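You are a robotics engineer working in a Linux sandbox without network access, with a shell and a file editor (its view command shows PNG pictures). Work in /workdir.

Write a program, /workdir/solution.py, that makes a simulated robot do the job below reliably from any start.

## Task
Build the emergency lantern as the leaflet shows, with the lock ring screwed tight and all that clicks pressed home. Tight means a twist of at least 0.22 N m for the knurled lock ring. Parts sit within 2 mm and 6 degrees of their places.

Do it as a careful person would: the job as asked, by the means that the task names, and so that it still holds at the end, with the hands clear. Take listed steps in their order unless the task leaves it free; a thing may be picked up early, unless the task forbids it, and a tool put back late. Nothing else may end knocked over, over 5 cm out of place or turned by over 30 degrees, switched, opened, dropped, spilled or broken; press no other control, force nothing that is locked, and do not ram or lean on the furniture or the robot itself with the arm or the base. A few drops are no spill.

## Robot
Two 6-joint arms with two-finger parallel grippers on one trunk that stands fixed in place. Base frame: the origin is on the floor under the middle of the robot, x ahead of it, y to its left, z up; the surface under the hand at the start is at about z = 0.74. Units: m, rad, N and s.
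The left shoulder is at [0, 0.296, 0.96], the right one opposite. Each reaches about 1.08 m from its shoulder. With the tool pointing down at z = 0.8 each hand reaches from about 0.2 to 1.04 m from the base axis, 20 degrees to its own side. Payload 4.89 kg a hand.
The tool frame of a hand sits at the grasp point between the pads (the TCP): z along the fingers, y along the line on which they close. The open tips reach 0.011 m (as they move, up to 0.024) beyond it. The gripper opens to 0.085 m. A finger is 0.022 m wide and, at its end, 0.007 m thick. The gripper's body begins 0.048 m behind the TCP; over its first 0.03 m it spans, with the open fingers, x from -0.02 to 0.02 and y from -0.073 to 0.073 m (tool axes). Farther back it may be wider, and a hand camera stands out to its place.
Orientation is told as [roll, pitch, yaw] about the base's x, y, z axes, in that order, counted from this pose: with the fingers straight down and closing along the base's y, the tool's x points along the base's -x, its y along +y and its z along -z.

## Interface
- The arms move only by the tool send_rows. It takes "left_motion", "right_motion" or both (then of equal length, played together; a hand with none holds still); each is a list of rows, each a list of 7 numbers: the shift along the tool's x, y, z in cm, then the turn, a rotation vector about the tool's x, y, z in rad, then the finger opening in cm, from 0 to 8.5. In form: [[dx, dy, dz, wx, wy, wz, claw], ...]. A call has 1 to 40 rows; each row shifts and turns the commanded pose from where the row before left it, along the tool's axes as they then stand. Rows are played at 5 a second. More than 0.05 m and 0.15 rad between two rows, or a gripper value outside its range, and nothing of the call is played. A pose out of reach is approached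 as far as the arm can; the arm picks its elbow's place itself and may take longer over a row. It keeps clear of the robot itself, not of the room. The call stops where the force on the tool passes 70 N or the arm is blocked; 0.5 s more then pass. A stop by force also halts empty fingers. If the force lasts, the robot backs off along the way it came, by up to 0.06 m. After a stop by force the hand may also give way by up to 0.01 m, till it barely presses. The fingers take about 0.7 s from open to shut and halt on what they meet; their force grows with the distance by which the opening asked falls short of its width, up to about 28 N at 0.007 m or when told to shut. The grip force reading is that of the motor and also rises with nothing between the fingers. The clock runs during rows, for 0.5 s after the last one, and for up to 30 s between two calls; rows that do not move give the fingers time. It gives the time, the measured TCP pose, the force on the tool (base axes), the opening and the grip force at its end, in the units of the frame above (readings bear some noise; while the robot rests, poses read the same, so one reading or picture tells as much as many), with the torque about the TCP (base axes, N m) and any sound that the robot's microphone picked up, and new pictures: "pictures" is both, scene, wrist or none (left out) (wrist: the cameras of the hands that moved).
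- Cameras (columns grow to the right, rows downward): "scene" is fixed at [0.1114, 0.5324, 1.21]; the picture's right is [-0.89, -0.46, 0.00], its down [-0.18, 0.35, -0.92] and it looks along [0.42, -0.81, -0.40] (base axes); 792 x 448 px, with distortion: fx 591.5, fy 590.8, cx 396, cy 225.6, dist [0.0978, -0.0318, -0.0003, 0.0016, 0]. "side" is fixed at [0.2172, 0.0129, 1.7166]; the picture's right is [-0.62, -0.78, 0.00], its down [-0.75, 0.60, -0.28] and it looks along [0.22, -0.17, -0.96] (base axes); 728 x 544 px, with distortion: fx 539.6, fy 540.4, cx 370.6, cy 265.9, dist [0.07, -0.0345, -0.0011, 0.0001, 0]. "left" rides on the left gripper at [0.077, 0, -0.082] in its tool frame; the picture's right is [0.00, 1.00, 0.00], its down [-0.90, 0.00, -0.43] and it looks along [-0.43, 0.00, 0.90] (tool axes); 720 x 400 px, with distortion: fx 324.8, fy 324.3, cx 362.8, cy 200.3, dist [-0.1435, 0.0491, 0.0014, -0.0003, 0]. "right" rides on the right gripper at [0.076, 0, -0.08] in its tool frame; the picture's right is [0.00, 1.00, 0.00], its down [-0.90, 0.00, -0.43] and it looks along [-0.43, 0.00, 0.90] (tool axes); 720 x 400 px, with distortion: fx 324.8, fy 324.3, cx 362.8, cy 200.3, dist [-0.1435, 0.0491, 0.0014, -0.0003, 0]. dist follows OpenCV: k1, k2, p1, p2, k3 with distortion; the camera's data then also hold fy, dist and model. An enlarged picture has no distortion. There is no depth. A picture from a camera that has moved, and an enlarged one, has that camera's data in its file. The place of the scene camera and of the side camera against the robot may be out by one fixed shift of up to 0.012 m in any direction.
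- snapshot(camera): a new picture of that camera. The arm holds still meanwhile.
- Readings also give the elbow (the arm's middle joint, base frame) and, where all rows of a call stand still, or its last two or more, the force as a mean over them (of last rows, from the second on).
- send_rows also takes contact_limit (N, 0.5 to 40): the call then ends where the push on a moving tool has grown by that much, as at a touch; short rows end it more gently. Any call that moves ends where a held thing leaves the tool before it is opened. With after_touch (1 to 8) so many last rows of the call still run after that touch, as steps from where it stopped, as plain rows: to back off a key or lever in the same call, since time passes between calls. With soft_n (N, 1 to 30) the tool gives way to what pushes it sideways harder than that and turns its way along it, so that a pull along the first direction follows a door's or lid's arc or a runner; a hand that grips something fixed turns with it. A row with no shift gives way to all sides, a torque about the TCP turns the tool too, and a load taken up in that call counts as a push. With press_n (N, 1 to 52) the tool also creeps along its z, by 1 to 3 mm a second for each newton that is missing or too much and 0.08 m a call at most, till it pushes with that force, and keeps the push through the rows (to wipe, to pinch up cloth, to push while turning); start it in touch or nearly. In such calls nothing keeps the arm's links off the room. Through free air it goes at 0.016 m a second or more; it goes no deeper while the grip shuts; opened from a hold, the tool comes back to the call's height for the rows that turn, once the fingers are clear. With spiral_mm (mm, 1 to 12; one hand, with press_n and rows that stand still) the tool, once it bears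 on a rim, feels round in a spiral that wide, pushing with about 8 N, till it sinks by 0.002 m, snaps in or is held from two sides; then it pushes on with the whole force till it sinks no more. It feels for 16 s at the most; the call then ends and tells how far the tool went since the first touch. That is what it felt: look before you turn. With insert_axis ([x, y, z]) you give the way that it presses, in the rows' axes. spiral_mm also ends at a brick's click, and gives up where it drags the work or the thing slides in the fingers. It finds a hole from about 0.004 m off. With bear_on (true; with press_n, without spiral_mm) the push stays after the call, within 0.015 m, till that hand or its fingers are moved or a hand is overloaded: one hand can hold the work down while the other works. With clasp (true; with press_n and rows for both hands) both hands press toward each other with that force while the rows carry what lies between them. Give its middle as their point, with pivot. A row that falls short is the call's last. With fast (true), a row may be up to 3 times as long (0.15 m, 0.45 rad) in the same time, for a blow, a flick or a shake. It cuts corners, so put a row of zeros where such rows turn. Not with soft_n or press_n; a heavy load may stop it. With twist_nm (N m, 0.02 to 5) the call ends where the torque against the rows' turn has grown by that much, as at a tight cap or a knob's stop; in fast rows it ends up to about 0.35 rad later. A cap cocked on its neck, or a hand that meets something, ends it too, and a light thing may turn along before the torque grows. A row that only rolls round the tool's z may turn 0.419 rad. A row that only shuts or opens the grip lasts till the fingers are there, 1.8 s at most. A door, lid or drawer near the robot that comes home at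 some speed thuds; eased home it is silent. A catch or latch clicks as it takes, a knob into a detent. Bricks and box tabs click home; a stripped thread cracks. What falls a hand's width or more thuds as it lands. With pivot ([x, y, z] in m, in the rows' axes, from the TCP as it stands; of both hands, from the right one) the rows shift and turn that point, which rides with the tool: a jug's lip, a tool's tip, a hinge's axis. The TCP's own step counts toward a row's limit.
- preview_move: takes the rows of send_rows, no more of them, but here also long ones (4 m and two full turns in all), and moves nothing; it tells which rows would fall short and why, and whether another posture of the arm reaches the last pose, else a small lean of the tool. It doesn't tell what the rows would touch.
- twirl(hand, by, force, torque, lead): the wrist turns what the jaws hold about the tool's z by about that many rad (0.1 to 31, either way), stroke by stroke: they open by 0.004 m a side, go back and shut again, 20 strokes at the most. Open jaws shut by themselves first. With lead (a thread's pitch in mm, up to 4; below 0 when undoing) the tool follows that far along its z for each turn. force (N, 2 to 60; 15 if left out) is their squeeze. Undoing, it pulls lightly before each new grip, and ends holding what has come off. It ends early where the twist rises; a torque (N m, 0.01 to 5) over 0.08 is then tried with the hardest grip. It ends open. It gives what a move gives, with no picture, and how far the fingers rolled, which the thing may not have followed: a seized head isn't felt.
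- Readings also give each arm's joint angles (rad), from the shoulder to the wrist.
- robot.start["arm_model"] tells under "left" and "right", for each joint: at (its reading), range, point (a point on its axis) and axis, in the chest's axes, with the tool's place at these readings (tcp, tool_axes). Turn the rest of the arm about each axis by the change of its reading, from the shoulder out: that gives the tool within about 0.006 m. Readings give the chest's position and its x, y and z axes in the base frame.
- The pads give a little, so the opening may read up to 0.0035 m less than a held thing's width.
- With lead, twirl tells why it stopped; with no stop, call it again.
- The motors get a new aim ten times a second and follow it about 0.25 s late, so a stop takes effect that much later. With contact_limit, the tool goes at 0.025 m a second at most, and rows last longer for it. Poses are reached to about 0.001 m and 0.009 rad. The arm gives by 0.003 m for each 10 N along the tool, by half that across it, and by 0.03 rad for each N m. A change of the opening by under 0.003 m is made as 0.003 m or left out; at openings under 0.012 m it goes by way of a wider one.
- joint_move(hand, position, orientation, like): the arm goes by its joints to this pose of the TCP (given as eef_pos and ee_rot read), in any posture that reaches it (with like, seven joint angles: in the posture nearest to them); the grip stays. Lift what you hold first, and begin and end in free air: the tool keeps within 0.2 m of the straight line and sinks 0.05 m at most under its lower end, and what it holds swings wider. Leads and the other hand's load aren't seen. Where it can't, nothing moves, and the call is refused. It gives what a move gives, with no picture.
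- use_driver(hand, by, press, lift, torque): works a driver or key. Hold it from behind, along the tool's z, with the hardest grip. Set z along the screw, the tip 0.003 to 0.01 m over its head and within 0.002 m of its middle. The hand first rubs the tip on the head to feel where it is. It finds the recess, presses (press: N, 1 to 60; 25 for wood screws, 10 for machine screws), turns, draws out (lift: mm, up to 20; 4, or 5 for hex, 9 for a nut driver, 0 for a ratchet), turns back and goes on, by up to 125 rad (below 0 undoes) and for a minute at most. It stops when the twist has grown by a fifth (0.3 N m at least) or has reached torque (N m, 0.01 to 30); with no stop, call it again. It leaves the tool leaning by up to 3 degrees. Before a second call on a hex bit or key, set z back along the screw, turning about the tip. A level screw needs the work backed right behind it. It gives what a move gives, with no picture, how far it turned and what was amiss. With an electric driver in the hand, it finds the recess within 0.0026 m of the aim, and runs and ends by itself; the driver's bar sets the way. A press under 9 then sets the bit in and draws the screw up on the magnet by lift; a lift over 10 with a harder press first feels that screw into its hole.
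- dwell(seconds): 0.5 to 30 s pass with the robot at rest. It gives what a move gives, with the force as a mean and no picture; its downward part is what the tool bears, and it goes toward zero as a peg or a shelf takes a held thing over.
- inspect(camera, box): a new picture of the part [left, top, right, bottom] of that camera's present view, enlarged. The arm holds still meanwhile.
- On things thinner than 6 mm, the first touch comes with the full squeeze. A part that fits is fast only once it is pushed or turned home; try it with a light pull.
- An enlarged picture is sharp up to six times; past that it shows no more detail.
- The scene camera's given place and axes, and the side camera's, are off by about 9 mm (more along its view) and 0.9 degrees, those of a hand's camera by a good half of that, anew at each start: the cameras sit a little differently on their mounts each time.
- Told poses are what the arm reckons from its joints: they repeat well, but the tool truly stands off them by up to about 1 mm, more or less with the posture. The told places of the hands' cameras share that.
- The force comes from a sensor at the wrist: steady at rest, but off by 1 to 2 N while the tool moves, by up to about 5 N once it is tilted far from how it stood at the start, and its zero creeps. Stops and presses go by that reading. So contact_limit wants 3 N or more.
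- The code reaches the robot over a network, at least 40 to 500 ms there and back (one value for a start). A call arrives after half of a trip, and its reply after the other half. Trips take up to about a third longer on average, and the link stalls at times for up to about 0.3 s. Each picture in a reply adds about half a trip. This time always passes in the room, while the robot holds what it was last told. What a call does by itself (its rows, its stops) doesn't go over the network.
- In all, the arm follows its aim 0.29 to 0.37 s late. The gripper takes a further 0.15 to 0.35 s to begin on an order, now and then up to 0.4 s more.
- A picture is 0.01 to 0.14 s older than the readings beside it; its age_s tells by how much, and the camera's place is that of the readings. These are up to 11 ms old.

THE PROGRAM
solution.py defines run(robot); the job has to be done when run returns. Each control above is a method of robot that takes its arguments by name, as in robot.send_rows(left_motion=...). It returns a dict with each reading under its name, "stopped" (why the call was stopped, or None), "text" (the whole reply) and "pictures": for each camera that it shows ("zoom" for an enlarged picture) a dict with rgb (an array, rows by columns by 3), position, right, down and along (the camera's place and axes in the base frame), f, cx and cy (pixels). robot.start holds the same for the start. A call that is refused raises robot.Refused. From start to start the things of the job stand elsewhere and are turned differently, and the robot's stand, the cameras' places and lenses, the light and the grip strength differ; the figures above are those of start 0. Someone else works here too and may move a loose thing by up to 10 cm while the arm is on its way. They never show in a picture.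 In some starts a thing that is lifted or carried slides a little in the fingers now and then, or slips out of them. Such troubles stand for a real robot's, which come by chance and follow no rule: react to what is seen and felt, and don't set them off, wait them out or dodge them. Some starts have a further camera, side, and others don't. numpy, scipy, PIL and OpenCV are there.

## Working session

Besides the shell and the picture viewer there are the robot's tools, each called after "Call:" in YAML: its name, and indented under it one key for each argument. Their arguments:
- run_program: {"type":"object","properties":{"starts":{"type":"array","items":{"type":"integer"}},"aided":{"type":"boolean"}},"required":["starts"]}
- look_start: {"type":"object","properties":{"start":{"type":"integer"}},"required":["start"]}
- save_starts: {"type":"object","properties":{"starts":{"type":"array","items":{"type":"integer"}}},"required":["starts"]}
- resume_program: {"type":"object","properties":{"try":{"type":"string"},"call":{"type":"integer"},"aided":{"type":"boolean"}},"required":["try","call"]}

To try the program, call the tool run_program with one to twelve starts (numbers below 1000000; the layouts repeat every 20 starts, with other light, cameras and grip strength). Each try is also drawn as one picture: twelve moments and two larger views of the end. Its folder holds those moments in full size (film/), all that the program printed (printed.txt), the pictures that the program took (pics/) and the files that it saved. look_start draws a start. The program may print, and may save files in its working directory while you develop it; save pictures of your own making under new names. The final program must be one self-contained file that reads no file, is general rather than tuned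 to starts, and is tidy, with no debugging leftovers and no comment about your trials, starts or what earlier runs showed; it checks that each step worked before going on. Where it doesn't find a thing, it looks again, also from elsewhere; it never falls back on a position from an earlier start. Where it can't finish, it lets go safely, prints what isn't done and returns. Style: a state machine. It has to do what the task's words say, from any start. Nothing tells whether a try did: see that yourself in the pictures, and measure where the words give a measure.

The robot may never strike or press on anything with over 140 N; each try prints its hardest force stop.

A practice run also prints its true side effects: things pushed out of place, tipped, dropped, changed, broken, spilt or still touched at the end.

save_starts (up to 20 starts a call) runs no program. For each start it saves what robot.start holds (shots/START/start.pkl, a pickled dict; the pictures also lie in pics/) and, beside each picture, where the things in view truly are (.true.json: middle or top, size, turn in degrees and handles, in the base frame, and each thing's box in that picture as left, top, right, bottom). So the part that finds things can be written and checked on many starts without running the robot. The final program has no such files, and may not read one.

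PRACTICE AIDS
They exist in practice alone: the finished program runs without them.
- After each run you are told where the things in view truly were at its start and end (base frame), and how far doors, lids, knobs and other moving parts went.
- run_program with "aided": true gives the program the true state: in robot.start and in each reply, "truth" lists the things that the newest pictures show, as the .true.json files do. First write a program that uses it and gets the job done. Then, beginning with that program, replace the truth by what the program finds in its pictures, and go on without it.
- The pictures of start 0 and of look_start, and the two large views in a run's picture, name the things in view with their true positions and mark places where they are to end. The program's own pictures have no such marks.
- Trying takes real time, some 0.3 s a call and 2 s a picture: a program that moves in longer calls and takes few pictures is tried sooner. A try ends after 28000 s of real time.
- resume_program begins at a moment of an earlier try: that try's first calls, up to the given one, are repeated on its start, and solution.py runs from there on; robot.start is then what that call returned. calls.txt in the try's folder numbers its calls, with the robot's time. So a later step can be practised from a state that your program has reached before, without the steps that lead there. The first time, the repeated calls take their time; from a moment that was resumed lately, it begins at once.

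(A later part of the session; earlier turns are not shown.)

View /tmp/a.png

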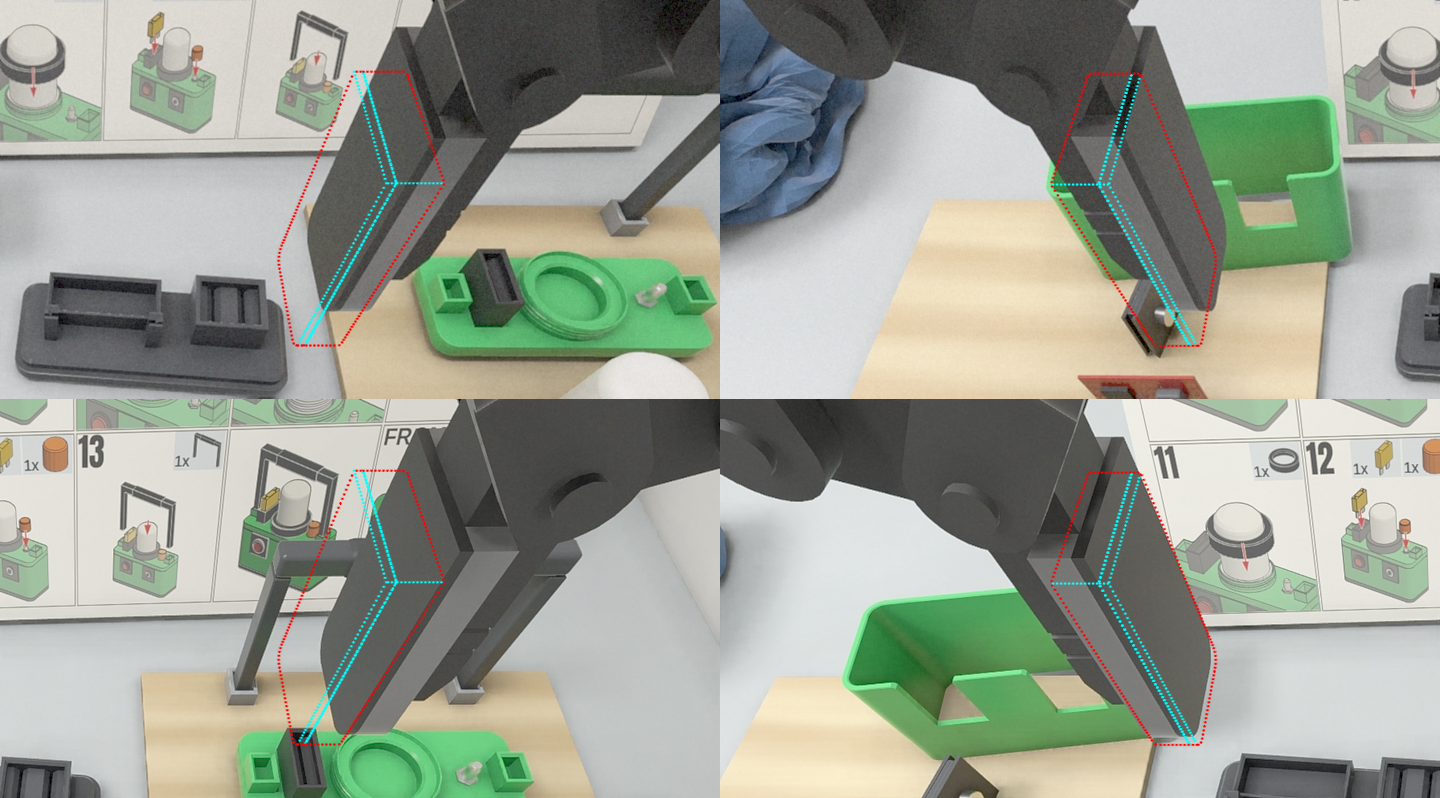

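```bash
cd /workdir; ls; ls dev runs; wc -l dev/*.py
```

```text
dev
pics
runs
shots
solution.py
start0
dev:
base.py
e1.py
e2.py
geo.py
models.py
mont.py
shapefit.py
tagm.py

runs:
002_start0
003_start0
004_start0
005_start3
   63 dev/base.py
   30 dev/e1.py
   46 dev/e2.py
  117 dev/geo.py
   85 dev/models.py
   14 dev/mont.py
   83 dev/shapefit.py
   13 dev/tagm.py
  451 total
```

```bash
cd /workdir; cat dev/geo.py; cat dev/models.py
```

```text
import numpy as np, cv2
from scipy.spatial.transform import Rotation as Rot
MM=1e-3
R0=np.diag([-1.,1.,-1.])
def rv(w): return cv2.Rodrigues(np.asarray(w,float))[0]
def rlog(R): return Rot.from_matrix(R).as_rotvec()
def pose(p=(0,0,0),R=None):
    T=np.eye(4); T[:3,3]=p
    if R is not None: T[:3,:3]=R
    return T
def inv(T): return pose(-T[:3,:3].T@T[:3,3],T[:3,:3].T)
def apply(T,P): return np.asarray(P)@T[:3,:3].T+T[:3,3]
def unit(v): return v/np.maximum(np.linalg.norm(v,axis=-1,keepdims=True),1e-12)
def rect(w,d,r=0,x=0,y=0,n=6):
    pts=[]
    for k,(sx,sy) in enumerate(((1,1),(-1,1),(-1,-1),(1,-1))):
        for a in (np.linspace(0,np.pi/2,n)+k*np.pi/2 if r else [0]):
            pts.append((x+sx*(w/2-r)+r*np.cos(a),y+sy*(d/2-r)+r*np.sin(a)))
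    return np.array(pts)
def circle(r,x=0,y=0,n=40):
    a=np.arange(n)*2*np.pi/n
    return np.stack([x+r*np.cos(a),y+r*np.sin(a)],1)
def loft(*levels,caps=(True,True)):
    L=[np.column_stack([o,np.broadcast_to(z,len(o))]) for o,z in levels]
    mid=lambda l:np.broadcast_to(l.mean(0),l.shape)
    return np.array([mid(L[0])]*caps[0]+L+[mid(L[-1])]*caps[1])
def prism(o,z0,z1): return loft((o,z0),(o,z1))
def box(w,d,z0,z1,x=0,y=0,r=0): return prism(rect(w,d,r,x,y),z0,z1)
def lathe(*prof,x=0,y=0,n=40,caps=(True,True)): return loft(*[(circle(r,x,y,n),z) for r,z in prof],caps=caps)
def pocket(w,d,iw,id_,z0,z1,zf,x,y):
    o,i=rect(w,d,0,x,y),rect(iw,id_,0,x,y)
    return loft((o,z0),(o,z1),(i,z1),(i,zf))
def facing(l,z=0):
    """A loft's z becomes -y (the front), its y becomes z."""
    return np.stack([l[...,0],-l[...,2],l[...,1]+z],-1)
class Mesh:
    def __init__(s,lofts):
        V,Q,E,F,tone=[],[],[],[],[]; nv=nf=0
        for l,t in lofts:
            L,K,_=l.shape; v=np.arange(L*K).reshape(L,K)+nv; w=np.roll(v,-1,1); f=np.arange((L-1)*K).reshape(L-1,K)+nf
            Q.append(np.stack([v[:-1],w[:-1],w[1:],v[1:]],-1).reshape(-1,4))
            none=np.full((1,K),-1)
            E+=[np.stack([v,w],-1).reshape(-1,2),np.stack([v[:-1],v[1:]],-1).reshape(-1,2)]
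            F+=[np.stack([np.vstack([f,none]),np.vstack([none,f])],-1).reshape(-1,2),np.stack([np.roll(f,1,1),f],-1).reshape(-1,2)]
            V.append(l.reshape(-1,3)*MM); tone+=[t]*f.size; nv+=L*K; nf+=f.size
        s.V=V=np.vstack(V); s.Q=Q=np.vstack(Q); E=np.vstack(E); F=np.vstack(F); s.tone=np.array(tone)
        n=np.cross(V[Q[:,2]]-V[Q[:,0]],V[Q[:,3]]-V[Q[:,1]]); s.area=np.linalg.norm(n,axis=1)/2; s.N=unit(n); s.C=V[Q].mean(1)
        rim=(F<0).any(1); F=np.where(F<0,F.max(1,keepdims=True),F)
        c=(s.N[F[:,0]]*s.N[F[:,1]]).sum(1)
        ok=(np.linalg.norm(V[E[:,0]]-V[E[:,1]],axis=1)>2e-5)&(rim|(c<0.9999))
        s.E,s.F,s.sharp=E[ok],F[ok],(rim|(c<0.85))[ok]
        T=np.vstack([Q[:,[0,1,2]],Q[:,[0,2,3]]]); ok=np.linalg.norm(np.cross(V[T[:,1]]-V[T[:,0]],V[T[:,2]]-V[T[:,0]]),axis=1)>1e-8
        s.T,s.Tface=T[ok],np.tile(np.arange(len(Q)),2)[ok]
        s.lo,s.hi=V.min(0),V.max(0); s.mid=(s.lo+s.hi)/2; s.radius=np.linalg.norm(V-s.mid,axis=1).max()
    def front(s,eye): return ((eye-s.C)*s.N).sum(1)>0
class View:
    def __init__(s,rgb,T,f,cx,cy):
        s.rgb,s.T,s.f,s.c=rgb,T,f,np.array([cx,cy]); s.h,s.w=rgb.shape[:2]; s._log={}
    def pix(s,Pc): return Pc[...,:2]/np.maximum(Pc[...,2:],1e-3)*s.f+s.c
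    def project(s,P): return s.pix(apply(inv(s.T),P))
    def log(s,blur):
        if blur not in s._log: s._log[blur]=np.log(cv2.GaussianBlur(s.rgb.astype(np.float32),(0,0),blur)+12)
        return s._log[blur]
    def inside(s,uv,m=0): return (uv[...,0]>m)&(uv[...,0]<s.w-1-m)&(uv[...,1]>m)&(uv[...,1]<s.h-1-m)
def triangles(view,things):
    out=[]
    for mesh,T in things:
        M=inv(view.T)@T; P=apply(M,mesh.V)[mesh.T[mesh.front(inv(M)[:3,3])[mesh.Tface]]]
        out.append(P[P[:,:,2].min(1)>0.01])
    return np.concatenate(out) if out else np.zeros((0,3,3))
def hidden(view,Pc,tri,slack=4e-4):
    uv,t=view.pix(Pc).astype(np.float32),view.pix(tri).astype(np.float32); lo,hi=t.min(1),t.max(1)
    i,j=np.nonzero((uv[:,None,0]>lo[:,0])&(uv[:,None,0]<hi[:,0])&(uv[:,None,1]>lo[:,1])&(uv[:,None,1]<hi[:,1]))
    d=t[j]-uv[i,None]; a,b=np.roll(d,-1,1),np.roll(d,-2,1); w=a[...,0]*b[...,1]-a[...,1]*b[...,0]
    tot=w.sum(1,keepdims=True); w=w/np.where(abs(tot)<1e-6,1e-6,tot)
    ok=(w>=0).all(1)&(abs(tot[:,0])>1e-3)
    out=np.zeros(len(Pc),bool); i,j,w=i[ok],j[ok],w[ok]
    out[i[1/(w/tri[j,:,2]).sum(1)<Pc[i,2]-slack]]=True
    return out
def cover(view,tri):
    m=np.zeros((view.h,view.w),np.uint8)
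    for t in np.clip(view.pix(tri)*16,-1e6,1e6).astype(np.int32): cv2.fillConvexPoly(m,t,1,8,4)
    return m
def lookup(img,uv):
    uv=uv.astype(np.float32)
    shape=uv.shape[:-1]; flat=uv.reshape(-1,2); n=len(flat); pad=-n%256
    m=np.vstack([flat,np.zeros((pad,2),np.float32)]).reshape(-1,256,2)
    return cv2.remap(img,m,None,cv2.INTER_LINEAR,borderMode=cv2.BORDER_REPLICATE).reshape(n+pad,-1)[:n].reshape(*shape,-1)
def edge_samples(view,mesh,T,others=(),step=5.):
    M=inv(view.T)@T; Vc=apply(M,mesh.V); fr=mesh.front(inv(M)[:3,3])[mesh.F]
    sil=fr[:,0]!=fr[:,1]; use=np.nonzero(sil|(mesh.sharp&fr[:,0]))[0]
    E=mesh.E[use]; d=view.pix(Vc[E[:,1]])-view.pix(Vc[E[:,0]]); ln=np.linalg.norm(d,axis=1); cum=np.cumsum(ln)
    at=np.arange(step/2,cum[-1],max(step,cum[-1]/4000)); k=np.searchsorted(cum,at); t=(1-(cum[k]-at)/ln[k])[:,None]
    E=E[k]; Pc=Vc[E[:,0]]*(1-t)+Vc[E[:,1]]*t; tang=unit(d[k]); nrm=np.stack([tang[:,1],-tang[:,0]],1)
    own=triangles(view,[(mesh,T)])
    ok=view.inside(view.pix(Pc),4); ok[ok]=~hidden(view,Pc[ok],own)
    E,t,Pc,nrm=E[ok],t[ok],Pc[ok],nrm[ok]
    off=np.column_stack([nrm,np.zeros(len(nrm))])*Pc[:,2:]/view.f
    if len(others) and len(Pc):
        tri=triangles(view,others); ok=~(hidden(view,Pc+4*off,tri)|hidden(view,Pc-4*off,tri))
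        E,t,Pc,nrm,off=E[ok],t[ok],Pc[ok],nrm[ok],off[ok]
    a,b=(hidden(view,(Pc+sg*1.5*off)*9,own) for sg in(1,-1))
    nrm[a&~b]*=-1
    return dict(E=E,t=t,P=apply(inv(M),Pc),n=nrm,outline=a!=b)
def profiles(view,uv,n,reach):
    """Colour steps across each edge sample: their offsets in pixels and their strengths."""
    ds=max(1.,reach/12); img=view.log(round(max(0.7,ds*0.6),1))
    s=np.arange(-reach-2*ds,reach+2.01*ds,ds); tang=np.stack([-n[:,1],n[:,0]],1)
    pr=sum(lookup(img,uv[:,None]+n[:,None]*s[:,None]+tang[:,None]*k*ds) for k in(-1.5,0,1.5))/3
    return s[1:-1],pr[:,2:]-pr[:,:-2]
def match(view,uv,n,reach):
    s,g=profiles(view,uv,n,reach); g=np.linalg.norm(g,axis=2)
    a,b,c=g[:,:-2],g[:,1:-1],g[:,2:]; peak=(b>=a)&(b>c)
    off=s[1:-1]+(s[1]-s[0])*0.5*(a-c)/np.where(peak,a-2*b+c-1e-9,-1)
    q=np.where(peak,b*b/(b*b+0.15**2)*np.sqrt(np.minimum(b,1.)),0)
    k=np.argmax(q*np.exp(-0.5*(off/(0.6*reach))**2),1); i=np.arange(len(k))
    return off[i,k]*peak[i,k],q[i,k]
from geo import *
def chassis(p):
    o=rect(138,58,p['r']); s=rect(p['sw'],p['sd'],p['sr'])
    L=[prism(o,0,p['h']),prism(s,p['h'],p['sh']),
       pocket(p['bw'],p['bd'],p['biw'],p['bid'],p['sh'],p['bh'],p['bf'],p['bx'],p['by']),
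       pocket(p['rw'],p['rd'],p['riw'],p['rid'],p['sh'],p['rh'],p['rf'],p['rx'],p['ry'])]
    for sg in(-1,1): L.append(box(p['pw'],p['pd'],p['sh'],p['ph'],p['px']+sg*p['ps'],p['py']))
    return [(l,'dark') for l in L]
def shell(p):
    def ring(w,d,r):
        o=rect(w,d,r); xs=[];zs=[]
        for c in(p['x1'],p['x2']):
            a=p['sw']/2; xs+=[c-a-p['ch'],c-a-.01,c-a,c+a,c+a+.01,c+a+p['ch']]; zs+=[p['h'],p['h']-p['ch'],p['sz'],p['sz'],p['h']-p['ch'],p['h']]
        return np.vstack([o[:18],[(x,-d/2) for x in xs],o[18:]]),np.r_[[p['h']]*18,zs,[p['h']]*6]
    o,z=ring(p['w'],p['d'],p['r']); i,_=ring(p['w']-2*p['t'],p['d']-2*p['t'],p['r']-p['t'])
    return [(loft((i,0),(o,0),(o,z),(i,z),(i,0),caps=(0,0)),'green')]
def battery(p): return [(box(p['w'],p['d'],0,p['h']),'blue')]
def card(p):
    t=p['t']/2
    return [(box(p['w'],p['t'],0,p['h']),'red'),(facing(box(p['aw'],p['ah'],t,t+p['at'],p['ax'],p['az'])),'dark'),(facing(box(p['bw'],p['bh'],t,t+p['bt'],p['bx'],p['bz'],1.5)),'any')]+[
        (facing(lathe((p['cr'],t),(p['cr'],t+p['ct']),x=x,y=p['cz'],n=16)),'any') for x in(p['c1'],p['c2'])]
def relay(p):
    L=[(box(p['w'],p['d'],0,p['h']),'dark')]
    for sx in(-1,1):
        for sy in(-1,1):
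            a,b=rect(p['pt'],p['pw'],0,sx*p['px'],sy*p['py']),rect(p['pt'],p['pw']-3,0,sx*p['px'],sy*p['py'])
            L.append((loft((b,-p['pl']),(a,1.5-p['pl']),(a,0)),'any'))
    return L
def panel(p):
    g=p['g']/2; t=g+p['t']
    L=[(box(p['w'],p['t'],0,p['h'],0,sg*(g+t)/2),'dark') for sg in(-1,1)]+[(box(p['cw'],p['ct'],p['c0'],p['c1']),'dark')]
    L.append((facing(lathe((p['br'],-t-p['bl']),(p['br'],-t),n=24),p['z']),'any'))
    L.append((facing(lathe((p['fr'],t),(p['fr'],t+p['fl']),n=24),p['z']),'any'))
    L.append((facing(lathe((p['kr'],t+p['fl']),(p['kr'],t+p['fl']+p['kl']),n=24),p['z']),'any'))
    return L
def deck(p):
    h=p['h']
    L=[(box(138,58,0,h,r=p['r']),'green'),
       (lathe((p['cr'],h),(p['cr'],p['ch']),(p['lr'],p['ch']),(p['lr'],p['sz']),(p['ir']+p['ic'],p['sz']),(p['ir'],p['sz']-p['ic']),(p['ir'],p['fz'])),'green'),
       (pocket(p['fw'],p['fd'],p['fiw'],p['fid'],h,p['fh'],p['fh']-6,p['fx'],0),'dark'),
       (lathe((p['kr'],h+p['nh']),(p['kr'],p['kh']-1),(p['kr']-1,p['kh']),x=p['kx'],n=16),'any'),
       (lathe((p['nr'],h),(p['nr'],h+p['nh']),x=p['kx'],n=6),'any')]
    for sg in(-1,1): L.append((pocket(p['hw'],p['hd'],p['hiw'],p['hid'],h,p['hh'],p['hf'],sg*p['hx'],0),'green'))
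    return L
def diode(p): return [(lathe((p['r'],0),(p['r'],p['h'])),'any'),(lathe((p['br'],p['h']),(p['br'],p['bh']-p['bc']),(p['br']-p['bc'],p['bh'])),'any'),(lathe((p['yr'],p['bh']),(p['yr'],p['bh']+.5),(p['yr']*.6,p['bh']+1.5)),'yellow')]
def reflector(p): return [(lathe((p['ir'],0),(p['r0'],0),(p['r'],p['h']),(p['tr'],p['h']),(p['ir'],p['iz']),(p['ir'],0),caps=(0,0)),'any')]
def dome(p):
    a=np.linspace(0,np.pi/2,7)
    return [(lathe((p['fr'],0),(p['fr'],p['fh']),(p['r0'],p['fh']),*zip(p['r']-p['c']+p['c']*np.cos(a),p['h']-p['cz']+p['cz']*np.sin(a))),'white')]
def ring(p): return [(lathe((p['ir'],0),(p['r'],0),(p['r'],p['h']-p['c']),(p['r']-p['c'],p['h']),(p['tr'],p['h']),(p['tr'],p['h']-p['t']),(p['ir'],p['h']-p['t']),(p['ir'],0),caps=(0,0)),'dark')]
def knob(p): return [(lathe((p['r'],0),(p['r'],p['h']-p['c']),(p['r']-p['c'],p['h']),n=24),'orange')]
def fuse(p):
    L=[(box(p['t'],p['w'],0,p['h']),'yellow')]
    for sg in(-1,1):
        a,b=rect(p['pt'],p['pw'],0,0,sg*p['py']),rect(p['pt'],p['pw']-3,0,0,sg*p['py'])
        L.append((loft((b,-p['pl']),(a,1.5-p['pl']),(a,0)),'any'))
    return L
def handle(p):
    return [(box(p['lw'],p['ld'],0,p['z0'],sg*p['lx']),'dark') for sg in(-1,1)]+[(box(p['w'],p['d'],p['z0'],p['z1']),'dark'),(box(p['gw'],p['gd'],p['g0'],p['g1']),'dark')]
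SHAPES=dict(
chassis=(chassis,dict(r=10,h=5,sw=132,sd=52,sr=7,sh=8,bw=57,bd=25,biw=53,bid=21,bh=18,bf=8,bx=-27,by=10,rw=35,rd=31,riw=29,rid=25,rh=26,rf=20,rx=38,ry=7,pw=7,pd=8,ph=31,px=-27,ps=25,py=-11)),
shell=(shell,dict(w=138,d=58,r=10,t=2.5,h=58,x1=-27,x2=27,sw=26,sz=31,ch=1)),
battery=(battery,dict(w=52,d=20,h=36)),
card=(card,dict(w=50,t=1.6,h=42,aw=12,ah=9,at=2.5,ax=-12,az=30,bw=11,bh=11,bt=4,bx=11,bz=28,cr=3,ct=4,c1=-7,c2=1,cz=16)),
relay=(relay,dict(w=28,d=24,h=26,pt=.8,pw=6.3,px=8,py=6,pl=12)),
rocker=(panel,dict(w=31,h=32,g=3.4,t=1.6,cw=25,ct=3.4,c0=3,c1=31,z=17,br=8.5,bl=6,fr=10.5,fl=2,kr=7.5,kl=2.5)),
jack=(panel,dict(w=31,h=32,g=3.4,t=1.6,cw=25,ct=3.4,c0=3,c1=31,z=17,br=5,bl=6,fr=7.5,fl=2,kr=3,kl=.2)),
deck=(deck,dict(r=10,h=5,cr=25,ch=14,lr=23.5,sz=12,ir=17.5,ic=1.5,fz=5,fw=14,fd=34,fiw=10,fid=30,fh=27,fx=-43,kr=3,kh=18,kx=42,nr=5,nh=2,hw=14,hd=16,hiw=9,hid=11,hh=15,hf=5,hx=60)),
diode=(diode,dict(r=17,h=17,br=9,bh=23,bc=1.2,yr=5.5)),
reflector=(reflector,dict(r=17.5,r0=17.5,h=18,tr=16.5,ir=9.5,iz=4)),
dome=(dome,dict(fr=23,fh=2,r0=21,r=21,c=8,cz=8,h=53.5)),
ring=(ring,dict(r=28.3,h=13,c=.8,tr=21.5,t=2,ir=25.5)),
knob=(knob,dict(r=9,h=15,c=1)),
fuse=(fuse,dict(t=9,w=29,h=21,pt=.8,pw=8,py=8,pl=13)),
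handle=(handle,dict(lw=8,ld=10,lx=60,z0=85,z1=96,w=130,d=12,gw=70,gd=14,g0=84,g1=97)),
)
def tip(w): return 0.011+np.sqrt(.0575**2-(w/2-.0057)**2)-.0442
def pads(p):
    w=p['w']; t=tip(w*MM)/MM+p['dz']; L=[]
    o=rect(2*p['hx'],2*p['l'],p['r'],0,t-p['l'])[:12]; o=np.vstack([o,[(-p['hx'],t-p['l']),(p['hx'],t-p['l'])]])
    for sg in(-1,1):
        a,b,c=sg*(w/2+p['dy']),sg*(w/2+p['dy']+p['s']),sg*(w/2+p['dy']+p['t'])
        L+=[(facing(prism(o,*sorted((a,b)))),'dark'),(facing(prism(o,*sorted((b,c)))),'any')]
    return L
for w in(85.1,50.5,20.5,0): SHAPES['pads%d'%w]=(pads,dict(w=w,dz=0,dy=0,hx=11,l=37.5,r=2.5,s=1.3,t=7.5))
```

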